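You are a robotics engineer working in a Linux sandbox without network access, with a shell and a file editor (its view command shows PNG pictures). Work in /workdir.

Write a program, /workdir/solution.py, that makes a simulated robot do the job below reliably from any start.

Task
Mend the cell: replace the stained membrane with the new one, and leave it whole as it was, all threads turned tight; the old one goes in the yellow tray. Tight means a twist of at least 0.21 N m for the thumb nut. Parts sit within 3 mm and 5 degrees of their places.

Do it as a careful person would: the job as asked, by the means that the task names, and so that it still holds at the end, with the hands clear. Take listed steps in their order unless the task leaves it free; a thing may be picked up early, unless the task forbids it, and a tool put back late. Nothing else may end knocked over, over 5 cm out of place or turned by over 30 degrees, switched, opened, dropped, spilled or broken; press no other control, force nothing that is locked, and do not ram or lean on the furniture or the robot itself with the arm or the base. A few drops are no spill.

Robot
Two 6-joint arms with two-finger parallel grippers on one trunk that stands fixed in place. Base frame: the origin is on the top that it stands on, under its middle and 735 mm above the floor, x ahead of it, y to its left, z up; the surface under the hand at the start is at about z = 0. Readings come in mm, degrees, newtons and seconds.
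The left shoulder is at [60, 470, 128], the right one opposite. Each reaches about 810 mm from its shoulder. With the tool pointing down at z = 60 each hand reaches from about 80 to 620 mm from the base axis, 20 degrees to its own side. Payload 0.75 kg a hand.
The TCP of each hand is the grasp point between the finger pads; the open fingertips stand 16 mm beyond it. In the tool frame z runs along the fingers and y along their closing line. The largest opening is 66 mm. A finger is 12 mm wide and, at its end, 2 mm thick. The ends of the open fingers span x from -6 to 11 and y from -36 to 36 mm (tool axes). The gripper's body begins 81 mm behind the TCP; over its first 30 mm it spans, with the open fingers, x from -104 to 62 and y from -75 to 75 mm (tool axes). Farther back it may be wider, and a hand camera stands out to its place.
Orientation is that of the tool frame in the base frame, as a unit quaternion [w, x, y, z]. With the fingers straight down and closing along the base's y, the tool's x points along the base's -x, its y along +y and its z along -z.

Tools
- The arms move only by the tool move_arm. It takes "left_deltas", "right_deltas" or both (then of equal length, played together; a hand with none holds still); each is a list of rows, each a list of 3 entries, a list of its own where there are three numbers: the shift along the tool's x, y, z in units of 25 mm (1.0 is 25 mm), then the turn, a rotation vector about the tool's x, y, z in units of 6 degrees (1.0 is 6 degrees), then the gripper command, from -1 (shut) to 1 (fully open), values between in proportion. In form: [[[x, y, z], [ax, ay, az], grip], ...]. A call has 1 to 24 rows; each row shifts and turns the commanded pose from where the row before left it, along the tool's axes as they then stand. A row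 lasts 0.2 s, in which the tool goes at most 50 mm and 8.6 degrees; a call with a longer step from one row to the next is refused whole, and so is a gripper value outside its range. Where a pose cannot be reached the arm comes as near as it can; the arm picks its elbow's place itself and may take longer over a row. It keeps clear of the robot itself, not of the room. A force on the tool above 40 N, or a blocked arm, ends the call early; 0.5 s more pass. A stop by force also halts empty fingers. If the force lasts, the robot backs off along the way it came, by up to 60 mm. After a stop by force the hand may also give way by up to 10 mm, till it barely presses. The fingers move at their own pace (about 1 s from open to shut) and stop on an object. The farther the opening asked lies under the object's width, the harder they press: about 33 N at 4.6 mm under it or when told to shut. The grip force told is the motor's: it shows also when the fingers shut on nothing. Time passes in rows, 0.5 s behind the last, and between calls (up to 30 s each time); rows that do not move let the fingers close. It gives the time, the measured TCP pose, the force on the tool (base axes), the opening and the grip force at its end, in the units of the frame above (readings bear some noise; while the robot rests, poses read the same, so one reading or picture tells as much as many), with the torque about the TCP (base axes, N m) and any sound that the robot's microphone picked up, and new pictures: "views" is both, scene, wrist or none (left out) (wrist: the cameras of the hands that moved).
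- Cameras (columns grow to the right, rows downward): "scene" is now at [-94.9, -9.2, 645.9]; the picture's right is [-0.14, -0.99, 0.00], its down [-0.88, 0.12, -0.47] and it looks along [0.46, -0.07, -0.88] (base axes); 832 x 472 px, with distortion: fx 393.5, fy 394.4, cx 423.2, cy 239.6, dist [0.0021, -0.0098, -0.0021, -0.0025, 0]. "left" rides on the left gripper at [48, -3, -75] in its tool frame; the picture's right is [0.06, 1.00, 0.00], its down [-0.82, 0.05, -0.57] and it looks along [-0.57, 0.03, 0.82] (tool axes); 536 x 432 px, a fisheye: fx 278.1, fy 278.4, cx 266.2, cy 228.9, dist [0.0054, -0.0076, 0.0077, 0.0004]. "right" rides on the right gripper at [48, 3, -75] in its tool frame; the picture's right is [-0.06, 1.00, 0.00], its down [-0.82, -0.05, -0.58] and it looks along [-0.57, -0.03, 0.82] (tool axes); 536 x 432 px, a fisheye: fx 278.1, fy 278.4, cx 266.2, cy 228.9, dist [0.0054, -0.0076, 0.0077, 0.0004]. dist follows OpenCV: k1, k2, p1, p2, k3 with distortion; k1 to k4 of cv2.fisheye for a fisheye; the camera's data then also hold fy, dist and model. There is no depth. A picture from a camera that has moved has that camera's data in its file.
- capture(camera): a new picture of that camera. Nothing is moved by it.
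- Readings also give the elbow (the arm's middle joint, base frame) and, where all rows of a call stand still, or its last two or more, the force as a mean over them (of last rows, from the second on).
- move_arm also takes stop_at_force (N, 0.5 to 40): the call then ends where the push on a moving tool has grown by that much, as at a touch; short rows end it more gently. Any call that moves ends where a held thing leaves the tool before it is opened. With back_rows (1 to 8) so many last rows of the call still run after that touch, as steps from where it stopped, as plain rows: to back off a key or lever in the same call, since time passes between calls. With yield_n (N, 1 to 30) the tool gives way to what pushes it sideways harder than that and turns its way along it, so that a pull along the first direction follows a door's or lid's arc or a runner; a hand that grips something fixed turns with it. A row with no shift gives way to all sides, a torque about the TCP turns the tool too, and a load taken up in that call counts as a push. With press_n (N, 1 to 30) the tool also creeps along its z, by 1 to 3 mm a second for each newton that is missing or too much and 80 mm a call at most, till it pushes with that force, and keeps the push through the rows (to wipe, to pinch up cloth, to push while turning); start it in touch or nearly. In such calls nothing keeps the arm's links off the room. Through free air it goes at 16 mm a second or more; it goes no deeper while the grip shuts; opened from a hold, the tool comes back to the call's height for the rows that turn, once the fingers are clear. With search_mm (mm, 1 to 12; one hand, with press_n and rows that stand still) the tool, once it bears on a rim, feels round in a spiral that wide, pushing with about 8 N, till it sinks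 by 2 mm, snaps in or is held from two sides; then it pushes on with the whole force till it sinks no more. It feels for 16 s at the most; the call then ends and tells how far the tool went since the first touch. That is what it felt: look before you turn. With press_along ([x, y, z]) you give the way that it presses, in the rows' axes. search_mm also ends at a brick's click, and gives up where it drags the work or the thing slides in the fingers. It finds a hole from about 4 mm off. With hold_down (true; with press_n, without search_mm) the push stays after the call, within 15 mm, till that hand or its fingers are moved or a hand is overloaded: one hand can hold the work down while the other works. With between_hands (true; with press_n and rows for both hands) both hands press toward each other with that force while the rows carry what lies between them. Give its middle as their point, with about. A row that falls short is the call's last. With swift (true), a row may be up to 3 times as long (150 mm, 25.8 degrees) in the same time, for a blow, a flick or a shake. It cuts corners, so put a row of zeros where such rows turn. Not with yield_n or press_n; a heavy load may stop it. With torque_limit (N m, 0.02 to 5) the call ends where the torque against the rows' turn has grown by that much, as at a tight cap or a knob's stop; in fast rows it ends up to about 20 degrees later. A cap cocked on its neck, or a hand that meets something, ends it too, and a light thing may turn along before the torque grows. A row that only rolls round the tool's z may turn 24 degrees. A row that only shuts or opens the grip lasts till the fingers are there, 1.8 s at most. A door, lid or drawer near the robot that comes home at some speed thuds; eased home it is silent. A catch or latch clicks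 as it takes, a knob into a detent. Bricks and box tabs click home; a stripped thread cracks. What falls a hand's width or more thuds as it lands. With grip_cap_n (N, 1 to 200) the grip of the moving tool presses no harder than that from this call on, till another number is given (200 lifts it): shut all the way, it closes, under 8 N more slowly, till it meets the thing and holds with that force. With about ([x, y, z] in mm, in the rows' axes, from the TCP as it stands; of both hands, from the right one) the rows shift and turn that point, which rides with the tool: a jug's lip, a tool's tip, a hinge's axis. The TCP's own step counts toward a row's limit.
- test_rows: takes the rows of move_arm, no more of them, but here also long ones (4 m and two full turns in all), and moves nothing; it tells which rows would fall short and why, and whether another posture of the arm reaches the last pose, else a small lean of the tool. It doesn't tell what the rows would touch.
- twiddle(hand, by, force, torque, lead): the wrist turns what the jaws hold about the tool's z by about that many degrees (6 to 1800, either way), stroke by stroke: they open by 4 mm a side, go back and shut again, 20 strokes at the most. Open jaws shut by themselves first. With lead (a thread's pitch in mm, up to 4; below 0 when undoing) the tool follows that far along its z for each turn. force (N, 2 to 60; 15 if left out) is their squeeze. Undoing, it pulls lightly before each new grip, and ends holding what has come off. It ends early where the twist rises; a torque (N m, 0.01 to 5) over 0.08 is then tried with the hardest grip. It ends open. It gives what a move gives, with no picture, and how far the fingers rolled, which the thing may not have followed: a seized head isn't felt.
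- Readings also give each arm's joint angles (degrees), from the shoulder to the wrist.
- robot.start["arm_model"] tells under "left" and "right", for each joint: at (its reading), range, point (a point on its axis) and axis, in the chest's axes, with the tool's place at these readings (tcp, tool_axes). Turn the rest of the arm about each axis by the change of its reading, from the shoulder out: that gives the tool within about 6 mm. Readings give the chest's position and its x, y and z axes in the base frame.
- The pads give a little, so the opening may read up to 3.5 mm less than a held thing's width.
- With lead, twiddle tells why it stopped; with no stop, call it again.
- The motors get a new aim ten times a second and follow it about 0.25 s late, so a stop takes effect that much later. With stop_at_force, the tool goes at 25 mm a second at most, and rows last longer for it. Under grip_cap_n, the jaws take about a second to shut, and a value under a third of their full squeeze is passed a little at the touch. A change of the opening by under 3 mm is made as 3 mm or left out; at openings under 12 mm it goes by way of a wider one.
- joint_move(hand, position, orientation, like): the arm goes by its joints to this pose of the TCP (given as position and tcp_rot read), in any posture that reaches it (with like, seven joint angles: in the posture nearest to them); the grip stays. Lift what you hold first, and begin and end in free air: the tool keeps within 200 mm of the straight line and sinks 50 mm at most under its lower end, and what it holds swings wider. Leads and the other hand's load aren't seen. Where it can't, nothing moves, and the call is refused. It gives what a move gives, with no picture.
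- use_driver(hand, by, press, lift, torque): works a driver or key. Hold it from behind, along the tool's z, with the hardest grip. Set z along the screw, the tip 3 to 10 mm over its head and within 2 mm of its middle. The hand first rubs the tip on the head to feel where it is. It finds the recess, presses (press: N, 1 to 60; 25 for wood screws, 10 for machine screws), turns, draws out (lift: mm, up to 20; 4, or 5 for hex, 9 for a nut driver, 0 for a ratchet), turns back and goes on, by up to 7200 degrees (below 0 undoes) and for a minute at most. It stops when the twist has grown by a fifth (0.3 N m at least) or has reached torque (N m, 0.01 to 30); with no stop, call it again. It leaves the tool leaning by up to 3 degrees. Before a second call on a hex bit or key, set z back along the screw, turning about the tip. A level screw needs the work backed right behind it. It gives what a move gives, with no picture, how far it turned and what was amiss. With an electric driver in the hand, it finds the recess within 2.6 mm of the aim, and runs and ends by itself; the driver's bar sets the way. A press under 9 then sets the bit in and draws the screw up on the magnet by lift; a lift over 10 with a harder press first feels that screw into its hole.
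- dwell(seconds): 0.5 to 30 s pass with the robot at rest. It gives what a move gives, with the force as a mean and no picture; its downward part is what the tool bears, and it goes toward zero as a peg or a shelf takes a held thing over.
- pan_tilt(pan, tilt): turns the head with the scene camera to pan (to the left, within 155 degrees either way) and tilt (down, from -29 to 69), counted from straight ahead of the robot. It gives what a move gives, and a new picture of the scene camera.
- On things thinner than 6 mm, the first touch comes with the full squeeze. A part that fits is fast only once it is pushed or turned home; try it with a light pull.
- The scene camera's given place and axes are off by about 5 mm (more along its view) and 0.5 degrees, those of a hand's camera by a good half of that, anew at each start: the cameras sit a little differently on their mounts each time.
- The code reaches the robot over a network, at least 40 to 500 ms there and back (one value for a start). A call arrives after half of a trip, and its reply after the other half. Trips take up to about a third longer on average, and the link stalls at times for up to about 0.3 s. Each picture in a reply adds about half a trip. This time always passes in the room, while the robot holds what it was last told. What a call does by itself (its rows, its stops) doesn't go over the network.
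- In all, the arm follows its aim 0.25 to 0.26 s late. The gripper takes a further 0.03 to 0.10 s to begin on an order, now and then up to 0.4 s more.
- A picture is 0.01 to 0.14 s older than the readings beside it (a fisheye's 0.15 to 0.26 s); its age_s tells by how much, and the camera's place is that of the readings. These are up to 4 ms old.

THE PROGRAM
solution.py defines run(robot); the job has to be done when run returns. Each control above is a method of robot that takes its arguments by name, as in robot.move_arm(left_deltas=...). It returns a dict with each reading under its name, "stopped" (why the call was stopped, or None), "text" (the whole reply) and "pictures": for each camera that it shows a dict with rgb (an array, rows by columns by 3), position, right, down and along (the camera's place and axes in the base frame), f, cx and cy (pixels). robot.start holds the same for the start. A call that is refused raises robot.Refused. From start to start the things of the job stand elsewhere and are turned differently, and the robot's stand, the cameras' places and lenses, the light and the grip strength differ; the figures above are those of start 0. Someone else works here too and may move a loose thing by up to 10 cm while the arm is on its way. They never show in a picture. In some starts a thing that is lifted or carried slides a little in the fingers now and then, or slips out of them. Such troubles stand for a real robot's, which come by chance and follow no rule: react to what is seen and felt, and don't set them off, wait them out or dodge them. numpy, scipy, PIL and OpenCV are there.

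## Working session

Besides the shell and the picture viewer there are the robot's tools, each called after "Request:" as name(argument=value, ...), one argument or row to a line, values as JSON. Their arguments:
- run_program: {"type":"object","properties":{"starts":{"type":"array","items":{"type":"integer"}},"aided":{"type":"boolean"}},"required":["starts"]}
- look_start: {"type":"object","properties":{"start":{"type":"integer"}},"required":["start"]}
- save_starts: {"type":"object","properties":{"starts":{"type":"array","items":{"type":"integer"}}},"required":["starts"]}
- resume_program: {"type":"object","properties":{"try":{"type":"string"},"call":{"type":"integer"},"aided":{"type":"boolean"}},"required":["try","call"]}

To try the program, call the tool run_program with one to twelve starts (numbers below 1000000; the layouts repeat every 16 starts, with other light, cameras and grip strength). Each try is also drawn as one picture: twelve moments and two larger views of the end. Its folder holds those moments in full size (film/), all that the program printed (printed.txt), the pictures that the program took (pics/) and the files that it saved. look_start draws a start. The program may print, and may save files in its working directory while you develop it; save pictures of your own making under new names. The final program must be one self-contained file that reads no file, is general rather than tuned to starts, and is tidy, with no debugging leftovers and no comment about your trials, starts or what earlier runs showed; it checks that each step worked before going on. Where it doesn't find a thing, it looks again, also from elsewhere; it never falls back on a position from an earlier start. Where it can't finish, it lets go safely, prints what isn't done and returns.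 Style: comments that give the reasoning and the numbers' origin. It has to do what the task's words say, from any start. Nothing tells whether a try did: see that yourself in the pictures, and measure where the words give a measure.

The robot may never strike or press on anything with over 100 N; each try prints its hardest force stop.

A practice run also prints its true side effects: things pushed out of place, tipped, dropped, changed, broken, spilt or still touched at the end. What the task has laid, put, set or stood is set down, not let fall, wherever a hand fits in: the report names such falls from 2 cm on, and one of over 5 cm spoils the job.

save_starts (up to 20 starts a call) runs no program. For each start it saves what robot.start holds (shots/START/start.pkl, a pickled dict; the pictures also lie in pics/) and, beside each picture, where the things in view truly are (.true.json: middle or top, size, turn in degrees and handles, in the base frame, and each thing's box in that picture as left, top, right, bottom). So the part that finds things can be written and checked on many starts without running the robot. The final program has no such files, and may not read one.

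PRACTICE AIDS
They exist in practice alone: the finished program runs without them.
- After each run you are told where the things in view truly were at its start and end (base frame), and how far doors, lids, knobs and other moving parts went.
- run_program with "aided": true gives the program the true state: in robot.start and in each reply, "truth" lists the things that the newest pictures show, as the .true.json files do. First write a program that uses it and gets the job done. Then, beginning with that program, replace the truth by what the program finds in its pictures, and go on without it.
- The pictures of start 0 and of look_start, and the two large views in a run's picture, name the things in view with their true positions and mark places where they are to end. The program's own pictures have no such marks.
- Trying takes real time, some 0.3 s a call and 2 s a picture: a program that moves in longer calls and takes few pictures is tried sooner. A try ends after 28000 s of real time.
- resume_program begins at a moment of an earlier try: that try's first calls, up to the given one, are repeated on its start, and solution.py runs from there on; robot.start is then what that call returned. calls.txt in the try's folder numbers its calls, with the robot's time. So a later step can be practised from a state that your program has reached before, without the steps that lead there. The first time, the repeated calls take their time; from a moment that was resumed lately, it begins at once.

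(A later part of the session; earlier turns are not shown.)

```bash
cd /workdir; cat src/30_things.py src/35_table.py
```

```text
# ---------------------------------------------------------------- the things

# Sizes in mm, as measured in pictures from the hand cameras. A thing's frame lies in the middle of
# its underside, with x along its length.
LENGTH = 132                    # of each plate
STUD_U = 52                     # the studs, and each plate's holes, from the middle
STUD_TOP = 95.5
LEDGE = 83                      # where a stud's thread ends and its wider shank begins
SEAT = 42                       # the lowest plate lies at this height
NUT_HEAD = 7                    # a nut's knurled head begins this far above its foot
NUT_R = 14.2                    # over the knurl
GRIP_U = 3                      # a plate held here has its near hole straight under the camera
BLACK = (0.25, 0.25, 0.25)


class Thing:
    """Something to be found by its edges and by its colour (RGB, with the table as 1)."""

    def __init__(self, name, length, width, height, colour):
        self.name, self.length, self.width, self.height = name, length, width, height
        self.tone = tone_of(colour)
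        self.shape = Shape()
        self.paint = None       # points on the top that have the colour
        self.marks = []         # (u, radius) of the rings on the top that no chance match has
        self.round = length == width
        self.T = None           # where it was last seen or put

    def likeness(self, tones):
        # A strong colour varies more with the light than a pale one.
        sigma = 0.06 + 0.25 * np.linalg.norm(self.tone)
        return np.exp(-0.5 * ((tones - self.tone) ** 2).sum(-1) / sigma ** 2)

    def match(self, view, C):
        """From 0 to 1: whether the picture has the thing's colour and marks where C puts them."""
        uv = view.px(app(C, self.paint))
        ok = view.clear(uv)[0]
        if not ok.any():
            return 0.0
        evidence = [1.0]
        for u, radius in self.marks:
            ring = Shape()
            ring.ring(u, radius, self.height)
            weight = edge_offsets(view, ring, C, 1.0)[3]
            evidence.append(weight.mean() if len(weight) > 4 else 0.5)
        return self.likeness(view.tone(view.sample(uv)))[ok].mean() * np.sqrt(min(evidence))

    def hides(self, view, C):
        """The pixels that it covers; a plate's near hole leaves some free."""
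        hidden, hole = np.zeros_like(view.blind), np.full_like(view.blind, not self.round)
        for z in (0, self.height / 2, self.height):
            rim = Shape()
            rim.ring(STUD_U, 4.6, z)
            hole &= view.cover(app(C, rim.P), 0)
            hidden |= view.cover(app(C, corners_of(self.length, self.width, z)))
        return hidden & ~hole

    def corners(self):
        return block(self.length, self.width, 0, self.height)


def block(length, width, z0, z1):
    return np.vstack([corners_of(length, width, z) for z in (z0, z1)])


def grid(us, vs, z):
    return np.array([[u, v, z] for u in us for v in vs], float)


def plate(name, width, height, colour, window=None):
    thing = Thing(name, LENGTH, width, height, colour)
    thing.window, thing.marks = window, [(-STUD_U, 5), (STUD_U, 5)]
    thing.shape.box(LENGTH, width, 0, height)
    for z in (0, height):
        thing.shape.rectangle(LENGTH, width, z)
    for u in (-STUD_U, STUD_U):
        thing.shape.ring(u, 5, height)
    if window:
        thing.shape.rectangle(*window, height)
    thing.paint = grid((-60, -49, 49, 60), (-17, -10, 10, 17), height)
    if not window:
        thing.paint = np.vstack([thing.paint, grid((-30, -10, 10, 30), (-17, 0, 17), height)])
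    return thing


def add_nut(shape, u, z):
    shape.ring(u, 4.6, z + 17, 12)  # the bore
    shape.ring(u, NUT_R, z + 16.5, 24)
    shape.ring(u, NUT_R, z + NUT_HEAD, 24)
    shape.cylinder(u, NUT_R, z + NUT_HEAD, z + 16.5)


def nut(name, u):
    thing = Thing(name, 28, 28, 17, BLACK)
    thing.u = u  # its stud's place along the cell
    add_nut(thing.shape, 0, 0)
    thing.paint, thing.marks = grid((-7, 7), (-7, 7), 17), [(0, NUT_R)]
    return thing


def tray():
    thing = Thing('yellow tray', 190, 110, 28, (1.0, 0.83, 0.2))
    thing.shape.rectangle(189, 109, 28)
    thing.paint = grid((-80, -40, 0, 40, 80), (-40, 40), 28)
    return thing


def cell_shape(plates, nuts):
    """The cell with these plates on it, from the bottom up, and nuts at these places along it."""
    shape = Shape()
    for length, width, top in ((159, 68.5, 28.3), (205, 23, 5.5)):  # the base, and its tabs for the bolts
        shape.rectangle(length, width, top)
        shape.box(length, width, 0, top)
    shape.box(LENGTH, 44, 0, SEAT)
    if not plates:
        shape.rectangle(LENGTH, 44, SEAT)
        shape.rectangle(76, 32, SEAT)  # the grey support under the membrane
    z = SEAT
    for thing in plates:
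        shape.box(LENGTH, thing.width, z, z + thing.height)
        z += thing.height
        shape.rectangle(LENGTH, thing.width, z)
    if plates and plates[-1].window:
        shape.rectangle(*plates[-1].window, z)
    for u in (-STUD_U, STUD_U):
        if u in nuts:
            add_nut(shape, u, z)
        else:
            shape.ring(u, 3.05, STUD_TOP, 20)  # the flat inside the chamfer
            shape.cylinder(u, 4, max(z, LEDGE), STUD_TOP - 1)
    return shape


def whole_cell(plates):
    """The cell as it stands at first; its two black nuts give it away."""
    thing = Thing('cell', 205, 69, SEAT + sum(p.height for p in plates) + 17, BLACK)
    thing.shape = cell_shape(plates, (-STUD_U, STUD_U))
    thing.paint = grid((-STUD_U - 7, -STUD_U + 7, STUD_U - 7, STUD_U + 7), (-7, 7), thing.height)
    thing.marks = [(-STUD_U, NUT_R), (STUD_U, NUT_R)]
    return thing


def sweep(view, camera, thing, z, centre, reach, count=6):
    """The likeliest level poses of a thing that lies at height z within reach of centre, best first."""
    pad = int(thing.length / 4 + thing.width / 8) + 3
    x, y = (c + 2.0 * np.arange(-reach // 2 - pad, reach // 2 + pad) for c in centre)
    img, seen = view.plan(camera, z + thing.height, x, y)
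    seen = cv2.erode(seen.astype(np.uint8), np.ones((5, 5))) > 0
    edges = np.where(seen, edge_maps(img, 1), np.float32(0.2))
    colour = np.where(seen, thing.likeness(view.tone(img)), 0.4).astype(np.float32)

    def mean(layers, P):
        cells = np.rint(P[:, :2] / 2).astype(int) + pad
        return sum(m[r:r + len(x) - 2 * pad, c:c + len(y) - 2 * pad] for m, (r, c) in zip(layers, cells)) / len(P)

    top = thing.shape.P[:, 2] == thing.height
    best, best_yaw = 0, 0
    for yaw in range(0, 1 if thing.round else 180, 3):
        R = turn('z', yaw)
        D = app(R, thing.shape.D[top])
        score = mean([edges[b] for b in direction_bins(D[:, 1], D[:, 0])], app(R, thing.shape.P[top]))
        score *= mean([colour] * len(thing.paint), app(R, thing.paint))
        best, best_yaw = np.maximum(score, best), np.where(score > best, yaw, best_yaw)
    found = []
    for _ in range(count):
        r, c = np.unravel_index(best.argmax(), best.shape)
        found.append(flat(x[r + pad], y[c + pad], z, best_yaw[r, c]))
        best[max(r - 5, 0):r + 6, max(c - 5, 0):c + 6] = 0
    return found


def spot(view, camera, thing, heights, centre, reach, doubt):
    """Scores and poses of what looks like the thing, best first; doubt is that of the camera's pose."""
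    found = []
    for z in heights:
        for T in sweep(view, camera, thing, z, centre, reach):
            C = inv(camera) @ T
            # To a hand's camera the sweep's grain is many pixels, so that takes a search first.
            seen = fit(view, thing.shape, C, np.diag(doubt ** 2), start=None if view.fisheye else C)
            T = camera @ seen.C
            found.append((seen.quality * thing.match(view, seen.C), T, min(heights, key=lambda h: abs(h - T[2, 3]))))
    return sorted(found, key=lambda f: -f[0])


class Table:
    """Where on the table there is room, from a picture of the scene camera."""
    X, Y = np.arange(-40, 470, 2.0), np.arange(-460, 460, 2.0)

    def __init__(self, view, camera, cell, low_things):
        img, seen = view.plan(camera, 0, self.X, self.Y)
        # Bare table is near white and has no sharp edges; soft shadows darken it by up to a half.
        busy = ~seen | (edge_maps(img, 0).max(0) > 0.7) | (np.linalg.norm(view.tone(img), axis=-1) > 0.15)
        _, labels, stats, _ = cv2.connectedComponentsWithStats(busy.astype(np.uint8))
        busy &= stats[labels, cv2.CC_STAT_AREA] > 25  # smaller specks are grain
        _, labels, stats, _ = cv2.connectedComponentsWithStats(busy.astype(np.uint8) ^ 1, connectivity=4)
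        busy = labels != 1 + stats[1:, cv2.CC_STAT_AREA].argmax()
        self.taken, known = np.zeros((2,) + busy.shape, np.uint8)
        eye = camera[:3, 3]
        for P in low_things + [app(cell, block(160, 69, 0, 29)), app(cell, block(206, 24, 0, 6))]:
            self.paint(self.taken, P)
            self.paint(known, np.vstack([P, eye + (P - eye) * eye[2] / (eye[2] - P[:, 2:])]))
        # Whatever is not a known low thing, or its shadow, may be of any height.
        known = cv2.dilate(known, cv2.getStructuringElement(cv2.MORPH_ELLIPSE, (21, 21)))
        self.tall = cv2.morphologyEx((busy & (known == 0)).astype(np.uint8), cv2.MORPH_OPEN, np.ones((3, 3)))
        self.paint(self.tall, app(cell, block(LENGTH, 56, 0, 0)))
        self.taken |= self.tall

    def paint(self, mask, P):
        cells = np.rint((P[:, 1::-1] - [self.Y[0], self.X[0]]) / 2).astype(np.int32)
        cv2.fillConvexPoly(mask, cv2.convexHull(cells), 1)

    @staticmethod
    def touches(mask, P):
        """For each place of the origin: whether the outline P would meet the mask."""
        size = int(np.abs(P).max() / 2) + 1
        kernel = np.zeros((2 * size + 1,) * 2, np.float32)
        cv2.fillConvexPoly(kernel, np.rint(P[:, 1::-1] / 2 + size).astype(np.int32), 1)
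        return cv2.filter2D(mask.astype(np.float32), -1, kernel, borderType=cv2.BORDER_REPLICATE) > 3

    def reserve(self, thing, T):
        for length, width in ((thing.length, thing.width), (20, thing.width + 36)):
            self.paint(self.taken, app(T, corners_of(length, width, 0)))

    def room(self, thing, arms, near):
        """The level pose most like near at which these arms can put the thing down and take it up."""
        X, Y = np.meshgrid(self.X, self.Y, indexing='ij')
        best, least = None, np.inf
        for extra in (0, 20, -20, 40, -40):
            T = near @ turn('z', extra)
            R = turn('z', yaw_of(T))
            cost = np.hypot(X - T[0, 3], Y - T[1, 3]) + 4 * abs(extra)
            bad = self.touches(self.taken, app(R, corners_of(thing.length + 24, thing.width + 24, 0)))
            # The fingers stand 6 mm off the thing and are 17 mm thick at the pile's height.
            bad |= self.touches(self.taken, app(R, corners_of(44, thing.width + 60, 0)))
            bad |= (np.hypot(X, Y) < 115) | (X < 50)  # the arm keeps off the camera's mast
            for arm in arms:
                body = corners_of(104 + 62 + 20, 150 + 20, 0) + [-21 + GRIP_U, 0, 0]  # of the gripper, with some air
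                bad |= self.touches(self.tall, app(turn('z', yaw_of(arm.facing(T))), body))
                distance = np.hypot(X - arm.shoulder[0], Y - arm.shoulder[1])
                bad |= (distance > REACH) | (distance < 215)
            cost[bad] = np.inf
            if cost.min() < least:
                r, c = np.unravel_index(cost.argmin(), cost.shape)
                best, least = flat(X[r, c], Y[r, c], 0, yaw_of(T)), cost.min()
        return best
```

```bash
cd /workdir; cat src/40_arm.py
```

```text
# ---------------------------------------------------------------- arms

JOINTS = [0, 1, 3, 4, 5, 6]  # the third of the seven listed joints is a dummy
TIP = 15.5                   # the fingertips' ends beyond the TCP
TIP_X = 3.0                  # their middle along the tool's x (they span -1 to 7)
REACH = 555                  # from the shoulder, with the tool upright and the elbow still well bent
FRICTION = np.radians([0.4, 0.9, -0.9, 0.4, 0.4, 0.5])  # each joint sticks within this of its aim


def finger_points(opening, side):
    """Tool-frame ends of a fingertip's three outline edges (end, back, belly), as its camera sees them."""
    P = np.array([[7.14, -0.18, 15.4], [-1.11, -0.24, 15.27], [8.76, 1.96, 14.75],
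                  [11.54, 7.37, 1.43], [-14.79, 3.54, -22.44]])
    P[:, 1] = side * (P[:, 1] + opening / 2)
    return P


def finger_shape(opening):
    shape = Shape()
    for side in (-1, 1):
        a, b, c, d, e = finger_points(opening, side)
        shape.line(0.85 * a + 0.15 * b, 0.15 * a + 0.85 * b, 0.9)
        shape.line(0.85 * c + 0.15 * d, d, 1.5)
        shape.line(0.95 * b + 0.05 * e, e, 4.5)
    return shape


class Trouble(Exception):
    """A step did not work."""


class Chain:
    """An arm's kinematics, from the arm_model of the start."""

    def __init__(self, model, chest):
        self.q0 = np.radians(model['at'])[JOINTS]
        self.limits = np.radians(model['range'])[JOINTS]
        self.axes = np.array(model['axis'], float)[JOINTS]
        self.axes /= np.linalg.norm(self.axes, axis=1)[:, None]
        self.points = app(chest, model['point'])[JOINTS]
        self.axes = self.axes @ chest[:3, :3].T
        self.T0 = chest @ pose(orthonormal(np.array(model['tool_axes']).T), model['tcp'])

    def forward(self, q):
        """The tool's pose, its Jacobian and the joints' places."""
        M, axes, points = np.eye(4), [], []
        for R, axis, point in zip(rot(self.axes * (q - self.q0)[:, None]), self.axes, self.points):
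            axes.append(M[:3, :3] @ axis)
            points.append(app(M, point))
            M = M @ pose(R, point - R @ point)
        T, axes, points = M @ self.T0, np.array(axes), np.array(points)
        return T, np.vstack([np.cross(axes, T[:3, 3] - points).T, axes.T]), points

    def inverse(self, T, q):
        for _ in range(40):
            F, J, _ = self.forward(q)
            error = np.r_[T[:3, 3] - F[:3, 3], rotvec(T[:3, :3] @ F[:3, :3].T)]
            step = np.linalg.lstsq(J, error, rcond=1e-6)[0]
            q = q + step * min(1, 0.4 / (np.abs(step).max() + 1e-12))
            if np.abs(step).max() < 1e-5:
                break
        return q


class Calibration:
    """A Kalman filter over what the readings leave out, and over the cell's place.

    For each arm: 6 joint zeros, the sag of shoulder and elbow, a shift of the whole arm and a
    turn of the camera on its mount. Then the cell's x, y and yaw.
    """
    PER_ARM = 14

    def __init__(self):
        arm = np.r_[np.radians([1.5, 2.5, 2.5, 3, 3, 2, 1, 1.5]), 3, 3, 3, np.radians([0.25] * 3)]
        self.x = np.zeros(2 * self.PER_ARM + 3)
        self.cov = np.diag(np.r_[arm, arm, 8, 8, 1.5] ** 2)

    def cell(self, x=None):
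        cx, cy, yaw = (self.x if x is None else x)[-3:]
        return flat(cx, cy, 0, yaw)

    def jacobian(self, predict):
        C = predict(self.x)
        return C, np.stack([gap(C, predict(self.x + e * 1e-5)) * 1e5 for e in np.eye(len(self.x))], 1)

    def update(self, J, prior, change, posterior):
        """Takes in that a pose with this Jacobian and prior covariance was found to differ by change."""
        gain = self.cov @ J.T @ np.linalg.inv(prior)
        self.x = self.x + gain @ change
        self.cov = self.cov - gain @ (prior - posterior) @ gain.T


class Arm:
    """One arm, moved in true base coordinates."""
    MOST_TRIM = spread(6, 14, 2, 2)

    def __init__(self, robot, side, calibration):
        self.robot, self.side, self.cal = robot, side, calibration
        self.sign = 1 if side == 'left' else -1
        self.own = slice(0, Calibration.PER_ARM) if side == 'left' else slice(Calibration.PER_ARM, -3)
        start = robot.start
        self.chain = Chain(start['arm_model'][side], pose(np.array(start['chest axes']).T, start['chest position']))
        self.shoulder = self.chain.points[1]
        self.read(start)
        self.command = self.reading
        self.grip = 1.0
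        self.mounted = False
        self.held, self.hold = None, None  # the thing in the fingers, and its pose in the tool's frame
        self.trim = np.array([0, 0, 3.0, 0, 0, 0])  # added to each aim, against the sag
        self.mount = inv(self.reading) @ View(start['pictures'][side]).T
        # The readings' error about the TCP is some millimetres only, which ties the joint zeros together.
        _, J = self.cal.jacobian(self.where)
        prior = J[:3] @ self.cal.cov @ J[:3].T
        self.cal.update(J[:3], prior, np.zeros(3), np.linalg.inv(np.linalg.inv(prior) + np.eye(3) / 6 ** 2))

    def read(self, reply):
        w, x, y, z = reply[self.side + '_tcp_rot']
        self.reply = reply
        self.reading = pose(Rotation.from_quat([x, y, z, w]).as_matrix(), reply[self.side + '_position'])
        self.q = self.chain.inverse(self.reading, np.radians(reply[self.side + '_joint angles'])[JOINTS])
        self.opening = reply[self.side + '_opening']
        self.force = np.array(reply[self.side + '_ft_force'])
        self.moment = np.array(reply[self.side + '_moment'])
        return reply

    # ---- between readings and the true pose

    def true_pose(self, q, x):
        x = x[self.own]
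        reach = np.linalg.norm((self.chain.forward(q)[2] - self.shoulder)[:, :2], axis=1)
        sag = np.array([0, x[6] * reach[4] / 500, x[7] * (reach[4] - reach[2]) / 300, 0, 0, 0])
        return shift(*x[8:11]) @ self.chain.forward(q + x[:6] + sag)[0]

    def where(self, x=None):
        return self.true_pose(self.q, self.cal.x if x is None else x)

    def camera(self, x=None):
        """The camera's pose in the tool's frame; the turn is about the fingertips, which are seen."""
        x = (self.cal.x if x is None else x)[self.own]
        return shift(z=TIP) @ pose(rot(x[11:14])) @ shift(z=-TIP) @ self.mount

    def aim(self, T):
        """The command that brings the tool to the true pose T."""
        T = pose(rot(self.trim[3:]) @ T[:3, :3], T[:3, 3] + self.trim[:3])
        goal = self.chain.inverse(T, self.q)
        q = goal
        for _ in range(3):
            q = q + goal - self.chain.inverse(self.true_pose(q, self.cal.x), goal)
        return self.chain.forward(q)[0]

    def distance(self, T):
        return np.linalg.norm(T[:2, 3] - self.shoulder[:2])

    def facing(self, T):
        """T, or T turned half round: whichever has its x, the camera's side, towards this arm."""
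        way = (self.shoulder[:2] - T[:2, 3]) / self.distance(T) + [0, self.sign]
        return T if T[:2, 0] @ way >= 0 else T @ turn('z', 180)

    def held_pose(self):
        return self.where() @ self.hold

    def placing(self, T):
        """The tool's pose that has the held thing at T."""
        return T @ inv(self.hold)

    # ---- motion

    def play(self, poses, **options):
        """Commands these poses, one a row. Returns why it stopped, or None."""
        for first in range(0, len(poses), 24):
            rows = []
            for T in poses[first:first + 24]:
                step = gap(self.command, T)
                rows.append([list(step[:3] / 25), list(np.degrees(step[3:]) / 6), self.grip])
                self.command = T
            stopped = self.read(self.robot.move_arm(**{self.side + '_deltas': rows}, **options))['stopped']
            if stopped:
                self.command = self.reading
                if 'torque' not in stopped:
                    raise Trouble(stopped)
                return stopped

    @staticmethod
    def between(A, B, step):
        d = gap(A, B)
        n = int(np.ceil(max(1e-6, np.linalg.norm(d[:3]) / step, np.degrees(np.linalg.norm(d[3:])) / 7)))
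        return [nudge(A, d * (k + 1) / n) for k in range(n)]

    def past_friction(self, goal, before):
        """The command that makes each joint that comes from before stop at the goal, not short of it."""
        q = self.chain.inverse(goal, self.q)
        way = q - self.chain.inverse(before, self.q)
        return self.chain.forward(q + 0.85 * np.abs(FRICTION) * np.clip(way / np.radians(0.6), -1, 1))[0]

    def go(self, *stations, step=30, rest=0):
        """Straight through these true poses."""
        poses, before = [self.command], self.reading
        for T in stations:
            goal = self.aim(T)
            poses += self.between(poses[-1], self.past_friction(goal, before @ self.sag()), step)
            before = goal @ inv(self.sag())
        self.play(poses[1:] + poses[-1:] * rest)

    def sag(self):
        """From the pose as read to the command that would hold it there, in the tool's frame."""
        return inv(self.reading) @ pose(rot(self.trim[3:]) @ self.reading[:3, :3], self.reading[:3, 3] + self.trim[:3])

    def roll_at(self):
        """The last joint's angle about the tool's z."""
        return np.degrees(self.q[5]) * np.sign(self.chain.axes[5] @ self.chain.T0[:3, 2])

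    def roll(self, degrees, step=23, rise=0.0, rest=0, **options):
        """Rolls the wrist; above 0 is clockwise from above."""
        n = max(1, int(np.ceil(abs(degrees) / step)))
        poses = [shift(z=rise * k / n) @ self.command @ turn('z', degrees * k / n) for k in range(1, n + 1)]
        return self.play(poses + poses[-1:] * rest, **options)

    def roll_to(self, angle, **options):
        return self.roll(angle - self.roll_at(), **options)

    def rise(self, mm):
        """Moves the command straight up. Returns how far the tool has followed."""
        z = self.where()[2, 3]
        self.play(self.between(self.command, shift(z=mm) @ self.command, 10))
        return self.where()[2, 3] - z

    def wiggle(self, centre, size):
        """A dying swing of the aim, which leaves each joint in the middle of its friction."""
        q = self.chain.inverse(centre, self.q)
        swings = np.linspace(size, 0.7, 9) * (-1.0) ** np.arange(9)
        return [self.chain.forward(q + a * FRICTION)[0] for a in np.r_[swings, -0.35, 0]]

    def error(self, T):
        """The shift and turn, in base axes, from where the tool is to T."""
        now = self.where()
        return np.r_[T[:3, 3] - now[:3, 3], rotvec(T[:3, :3] @ now[:3, :3].T)]

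    def settle(self, T, across=1.0, along=1.5, tries=6):
        """Goes to T and corrects until the readings agree, sideways and in height. Tells whether they do."""
        for k in range(tries):
            self.shake_to(T)
            error = self.error(T)
            # A turn counts by what it comes to at a plate's holes.
            if np.hypot(*error[:2]) + STUD_U * abs(error[5]) < across and abs(error[2]) < along:
                return True
            self.correct(error * (0.9 if k == 0 else 0.55))
        return False

    def correct(self, error):
        self.trim = np.clip(self.trim + error, -self.MOST_TRIM, self.MOST_TRIM)

    def shake_to(self, T, size=1.4):
        """Goes to T once, as near as what the tool touches lets it."""
        goal = self.aim(T)
        self.play(self.between(self.command, goal, 10) + self.wiggle(goal, size))

    def set_jaws(self, opening):
        """For the moves to come."""
        self.grip = float(np.clip(opening / 33 - 1, -1, 1))

    def jaws(self, opening):
        self.set_jaws(opening)
        self.play([self.command] * 2)

    def grips(self, thing):
        return -3.5 < self.opening - thing.width < 0.6  # the pads give by up to 3.5 mm

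    # ---- sight

    def eye(self):
        return self.where() @ self.camera()

    def picture(self):
        view = View(self.robot.capture(camera=self.side)['pictures'][self.side])
        rows, cols = np.indices((view.h, view.w))
        view.blind = np.hypot(cols - view.c[0], rows - view.c[1]) > 285  # the fisheye's rim
        for side in (-1, 1):
            a, b, c, d, e = finger_points(self.opening, side)
            outline = [a, c, c + 2 * (d - c), [14, side * 120, -20], [-20, side * 120, -70], b + 2.2 * (e - b), b]
            view.blind |= view.cover(app(inv(self.camera()), outline))
        return view

    def find_mount(self):
        """Places the camera by the fingertips in its picture."""
        view = View(self.robot.capture(camera=self.side)['pictures'][self.side])
        found = fit(view, finger_shape(self.opening), inv(self.mount), np.diag(spread(3, 3, 0.25, 0.25) ** 2))
        if found.quality > 0.7:
            self.mount = inv(found.C)
        return found.quality > 0.7

    def look(self, view, shape, T, doubt, near=None, least=0.4):
        """The true pose of a thing believed at T, or None. T may be a function of the filter's state."""
        place = T if callable(T) else lambda x: T
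        C0, J = self.cal.jacobian(lambda x: inv(self.where(x) @ self.camera(x)) @ place(x))
        # What the filter's model leaves over is about 0.3 mm and 0.1 degrees.
        prior = J @ self.cal.cov @ J.T + np.diag(doubt ** 2 + spread(0.3, 0.3, 0.1, 0.1) ** 2)
        start = C0 if np.diag(prior)[:3].max() < 0.7 ** 2 else None
        if near is not None:
            start = search(view, shape, inv(self.eye()) @ near, np.diag(spread(1.5, 3, 2, 1) ** 2))
        found = fit(view, shape, C0, prior, start)
        change = gap(C0, found.C)
        if found.quality < least or found.count < 10 or change @ np.linalg.solve(prior, change) > 40:
            return None
        self.cal.update(J, prior, change, found.cov)
        return self.eye() @ found.C
```

```bash
cd /workdir; sed -n 1,300p src/50_job.py
```

```text
# ---------------------------------------------------------------- the job

CLEAR = 114         # fingertips and what they hold travel at this height, over the nuts (102)
PITCH = 1.25        # of the studs' M8 thread
ROLL = 165          # the wrist rolls 175 degrees either way
TIGHT = 0.21        # N m, as the task asks
TWIST = 0.32        # aimed at, as the reading is rough; the fingers slip on the knurl from about 0.4
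TRAY_FLOOR = 4
REST_TOP = 18


class Job:
    def __init__(self, robot):
        self.robot, self.cal = robot, Calibration()
        self.arms = [Arm(robot, side, self.cal) for side in ('left', 'right')]
        self.old = plate('stained membrane', 48, 6, (0.93, 0.83, 0.63), (88, 40))
        self.new = plate('new membrane', 48, 6, (1.05, 1.05, 1.05))
        self.covers = [plate('seal frame', 50, 6, (1.0, 0.39, 0.31), (76, 32)),
                       plate('feed spacer', 52, 7, (0.27, 0.48, 0.94), (76, 32)),
                       plate('cover block', 54, 16, (0.95, 0.92, 0.8)),
                       plate('clamp plate', 56, 8, (0.85, 0.86, 0.87))]
        self.nuts = [nut('first thumb nut', STUD_U), nut('second thumb nut', -STUD_U)]
        self.tray = tray()
        self.stack = [self.old] + self.covers   # the plates on the cell, from the bottom up
        self.screwed = list(self.nuts)          # the nuts on their studs
        self.rest = None                        # where the new membrane's rest is
        self.places = {}                        # spots kept free: name -> (thing, pose)
        self.scene_fix = np.eye(4)
        self.at_work, self.knows_cell = None, []
        self.astray = None                      # the thing that is not where it was last seen

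    def steps(self):
        """Each can be begun again after trouble."""
        steps = [('find the cell, the tray and the new membrane', self.survey)]
        steps += [('take off the ' + n.name, partial(self.nut_off, n)) for n in self.nuts]
        pile = self.covers[::-1]
        steps += [('take off the ' + p.name, partial(self.plate_off, p, below)) for p, below in zip(pile, [None] + pile)]
        steps += [('lay the stained membrane in the tray', self.scrap)]
        steps += [('put on the ' + p.name, partial(self.plate_on, p)) for p in [self.new] + self.covers]
        steps += [('screw on the ' + n.name, partial(self.nut_on, n)) for n in self.nuts]
        steps += [('tighten the ' + n.name, partial(self.tighten, n)) for n in self.nuts]
        steps += [('see that the stained membrane is still in the tray', self.scrap)]
        return steps + [('take the hands away', self.clear)]

    # ---- getting about

    def nearest(self, T):
        return min(self.arms, key=lambda arm: arm.distance(T))

    def arm_for(self, source, goal):
        """The arm to take up a thing that is to go to the goal: the one nearer to that, if it reaches."""
        arm = self.nearest(goal)
        return arm if arm.distance(source) < REACH else self.nearest(source)

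    def above(self, arm, T):
        """The tool pose T, raised so far that the hand clears everything on the table."""
        under = TIP if arm.held is None else max(TIP, app(arm.hold, arm.held.corners())[:, 2].max())
        return shift(z=max(0, CLEAR + under - T[2, 3])) @ T

    def travel(self, arm, T, rest=3):
        """To the tool pose T, over everything on the table."""
        if self.at_work not in (None, arm):
            self.park(self.at_work)
        self.at_work = arm
        if abs(arm.roll_at()) > 140:  # from here the short way round may cross the wrist's stop
            arm.go(self.above(arm, arm.where()))
            arm.roll_to(0)
        stations = [T]
        if np.linalg.norm(T[:2, 3] - arm.where()[:2, 3]) > 25:
            a, b = self.above(arm, arm.where()), self.above(arm, T)
            way = b[:2, 3] - a[:2, 3]
            closest = a[:2, 3] + np.clip(-a[:2, 3] @ way / (way @ way), 0, 1) * way
            stations = [a, b, T]
            if np.linalg.norm(closest) < 110:  # round the camera's mast
                stations.insert(1, pose(b[:3, :3], (130, closest[1], b[2, 3])))
        arm.go(*stations, rest=rest)

    def park(self, arm):
        """To its own side, where it hides nothing from the scene camera."""
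        self.at_work = arm
        self.travel(arm, flat(200, arm.sign * 330, 270, arm.sign * 110) @ DOWN, rest=0)
        self.at_work = None

    def clear(self):
        if self.at_work:
            self.park(self.at_work)

    # ---- looking

    def scene(self):
        view = View(self.robot.capture(camera='scene')['pictures']['scene'])
        return view, self.scene_fix @ view.T

    def seek(self, thing, heights, least):
        """Looks for a thing all over the table, ahead and then to both sides."""
        for pan in (0, 25, -25):
            view = View(self.robot.pan_tilt(pan=pan, tilt=69)['pictures']['scene'])
            score, T, z = spot(view, self.scene_fix @ view.T, thing, heights, (200, 0), 420, spread(2, 1, 0.5, 2))[0]
            if score > least:
                break
        if pan:
            self.robot.pan_tilt(pan=0, tilt=69)
        if score <= least:
            raise Trouble('the %s is not to be seen' % thing.name)
        thing.T = levelled(T, z)

    def survey(self):
        for arm in self.arms:
            self.park(arm)
        self.scene_fix, cell = np.eye(4), whole_cell(self.stack)
        self.seek(cell, [0], 0.38)
        self.seek(self.tray, [0], 0.3)
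        self.seek(self.new, [REST_TOP, 0], 0.25)
        self.rest = levelled(self.new.T, 0)
        if not self.knows_cell:
            self.cal.x[-3:] = cell.T[0, 3], cell.T[1, 3], yaw_of(cell.T)
        for arm in self.arms:
            if any(arm is self.nearest(self.stud(n)) for n in self.nuts):
                self.learn_cell(arm)
        # The scene camera is off by up to 15 mm, but much alike for all things.
        self.scene_fix = shift(*(self.cal.cell() - cell.T)[:3, 3])
        self.tray.T, self.new.T, self.rest = (self.scene_fix @ T for T in (self.tray.T, self.new.T, self.rest))
        self.plan_places()

    def stud(self, nut):
        return self.cal.cell() @ shift(nut.u)

    def height(self):
        return SEAT + sum(p.height for p in self.stack)

    def look_at_cell(self, arm, view, doubt=np.zeros(6)):
        return arm.look(view, cell_shape(self.stack, [n.u for n in self.screwed]), self.cal.cell, doubt)

    def learn_cell(self, arm):
        """Looks at the cell from several sides, which tells its place and this arm's errors."""
        arm.set_jaws(66)
        good = 0
        for u, v, z, yaw in 2 * ((40, 0, 185, 0), (70, 0, 135, 0), (40, 40, 135, 30), (40, -30, 150, -30), (15, 0, 135, 0)):
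            self.travel(arm, arm.facing(self.cal.cell()) @ flat(u, arm.sign * v, z, arm.sign * yaw) @ DOWN)
            arm.mounted = arm.mounted or arm.find_mount()
            good += self.look_at_cell(arm, arm.picture()) is not None
            if good >= 5 and arm.mounted:
                self.knows_cell.append(arm)
                return
        raise Trouble('the %s hand does not make out the cell' % arm.side)

    def low_things(self):
        """The corners of what is known to lie on the table."""
        away = self.stack + self.screwed + [arm.held for arm in self.arms]
        lying = [t for t in [self.tray, self.old, self.new] + self.covers + self.nuts if t not in away]
        return [app(t.T, t.corners()) for t in lying] + [app(self.rest, block(110, 70, 0, REST_TOP))]

    def plan_places(self):
        """Keeps spots free: one that both arms reach, one for the pile and one for each nut."""
        cell = self.cal.cell()
        wanted = [('between', self.new, self.arms, cell)]
        if all(self.arm_for(a, b).distance(b) < REACH for a, b in ((cell, self.tray.T), (self.new.T, cell))):
            wanted = []
        wanted += [('pile', self.covers[-1], [self.nearest(cell)], cell)]
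        wanted += [(n.name, n, [self.nearest(self.stud(n))], self.stud(n)) for n in self.nuts]
        table = Table(*self.scene(), cell, self.low_things())
        for name, thing, arms, near in wanted:
            T = table.room(thing, arms, near)
            if T is not None:
                self.places[name] = thing, T
                table.reserve(thing, T)

    def room(self, name, thing, arms):
        """The spot kept under this name if it is still free, else the nearest that is."""
        near = self.places.pop(name, (thing, self.cal.cell()))[1]
        table = Table(*self.scene(), self.cal.cell(), self.low_things())
        free = table.room(thing, arms, near)
        for other, T in self.places.values():
            table.reserve(other, T)
        T = table.room(thing, arms, near)
        if free is None:
            raise Trouble('there is no room for the ' + thing.name)
        return free if T is None else T

    def find(self, arm, thing, view):
        """Finds a thing that should lie about under the hand camera."""
        heights = {round(thing.T[2, 3]), 0}
        score, T, z = spot(view, arm.eye(), thing, heights, thing.T[:2, 3], 130, spread(3, 3, 2, 3))[0]
        if score < 0.25:
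            return False
        if thing.round:
            T = T @ turn('z', yaw_of(thing.T) - yaw_of(T))
        T = arm.look(view, thing.shape, levelled(T, z), spread(10, 0.3, 0.3, 5), near=T)
        if T is not None:
            thing.T = levelled(T, z)
        return T is not None

    def look_again(self, arm, thing, view):
        """Whether the thing still lies where it did; takes its place more exactly."""
        T = arm.look(view, thing.shape, thing.T, spread(2.5, 0.3, 0.3, 2))
        if T is None or thing.match(view, inv(arm.eye()) @ T) < 0.3:
            return False
        thing.T = levelled(T, thing.T[2, 3])
        return True

    def seen_at(self, arm, thing, T, doubt):
        """The thing's pose if it is to be seen at about T, else None."""
        view = arm.picture()
        seen = arm.look(view, thing.shape, T, doubt)
        return seen if seen is not None and thing.match(view, inv(arm.eye()) @ seen) > 0.3 else None

    def measure(self, arm):
        """Takes the pose of the held thing in the fingers. Returns the picture with the thing masked out."""
        view, thing = arm.picture(), arm.held
        for scale in (1, 4):
            # The jaws fix it across them, so it can only shift along x and z and turn about y.
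            doubt = np.r_[1.5 * scale, 0.7, 1.2 * scale, np.radians([1, 1.5 * scale, 0.7])]
            found = fit(view, thing.shape, inv(arm.camera()) @ arm.hold, np.diag(doubt ** 2))
            if found.quality > 0.4 and thing.match(view, found.C) > 0.3:
                arm.hold = arm.camera() @ found.C
                view.blind |= thing.hides(view, found.C)
                return view
        raise Trouble('the %s is not to be seen in the fingers' % thing.name)

    # ---- taking and putting

    @staticmethod
    def grip_pose(arm, thing, T):
        if thing.round:
            return arm.facing(T) @ shift(z=NUT_HEAD + TIP) @ DOWN
        # The tips stay above whatever the plate lies on.
        return arm.facing(T) @ shift(GRIP_U, 0, max(1.5, thing.height - 10) + TIP) @ DOWN

    def shut_on(self, arm, thing):
        """Grips the thing from just above it."""
        G = self.grip_pose(arm, thing, thing.T)
        arm.go(shift(z=3) @ G, step=8)
        arm.settle(G, across=2.0, along=0.7, tries=7)
        if np.abs(arm.error(G)[:3]).max() > 2.5:
            raise Trouble('the fingers do not get down beside the ' + thing.name)
        arm.jaws(0)
        if not arm.grips(thing):
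            raise Trouble('the fingers have missed the ' + thing.name)
        arm.held, arm.hold = thing, inv(G) @ arm.facing(thing.T)
        arm.hold[[0, 2], 3] = (inv(arm.where()) @ thing.T)[[0, 2], 3]

    def hover(self, arm, thing):
        """Finds the thing with the hand's camera, from above where it was."""
        G = shift(z=70) @ self.grip_pose(arm, thing, thing.T)
        if arm.held:  # from the side, or the load would hide it
            G = min((G @ shift(-25, v) for v in (-90, 90)), key=lambda T: abs(T[0, 3] - 230))
        self.travel(arm, self.above(arm, G))
        arm.mounted = arm.mounted or arm.find_mount()
        if not self.find(arm, thing, self.measure(arm) if arm.held else arm.picture()):
            self.astray = thing
            raise Trouble('the %s is not where it was' % thing.name)

    def take_from_table(self, arm, thing):
        arm.set_jaws(thing.width + 14)
        self.hover(arm, thing)
        for above in (50, 20):
            self.travel(arm, shift(z=above) @ self.grip_pose(arm, thing, thing.T))
            if not self.look_again(arm, thing, arm.picture()):
                raise Trouble('the %s has been moved' % thing.name)
        self.shut_on(arm, thing)
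        arm.go(shift(z=35) @ arm.where(), step=10, rest=2)

    def take_from_cell(self, arm, thing):
        arm.set_jaws(thing.width + 14)
        for u, z in ((60, 135), (GRIP_U + 10, 125)):
            self.travel(arm, arm.facing(self.cal.cell()) @ shift(u, 0, z) @ DOWN)
            seen = self.look_at_cell(arm, arm.picture())
        if seen is None:
            raise Trouble('the cell does not look as it should')
        thing.T = self.cal.cell() @ shift(z=self.height() - thing.height)
        self.shut_on(arm, thing)
        self.stack.remove(thing)
        arm.go(shift(z=CLEAR - thing.T[2, 3]) @ self.grip_pose(arm, thing, thing.T), step=6, rest=2)

    def fetch(self, thing, goal=None):
        """Returns an arm that holds the thing and reaches the goal."""
        arm = next((arm for arm in self.arms if arm.held is thing), None)
        if arm is None:
            if thing in self.screwed:
                take, source = self.unscrew, self.stud(thing)
            elif thing in self.stack:
                take, source = self.take_from_cell, self.cal.cell()
            else:
                take, source = self.take_from_table, thing.T
            arm = self.arm_for(source, source if goal is None else goal)
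            if arm not in self.knows_cell and arm.distance(self.cal.cell()) < REACH:
                self.learn_cell(arm)
            take(arm, thing)
            self.measure(arm)
        if goal is not None and arm.distance(goal) >= REACH and arm is not self.nearest(goal):
            self.put(arm, self.room('between', thing, self.arms))
            return self.fetch(thing, goal)
        return arm

    def lower(self, arm, T):
        """Lowers the held thing until it rests at about T; the arm then pushes with a few newtons."""
        z = np.inf
        for beyond in (1, 4, 7):
            arm.shake_to(arm.placing(shift(z=-beyond) @ T))
            before, z = z, arm.held_pose()[2, 3]
```

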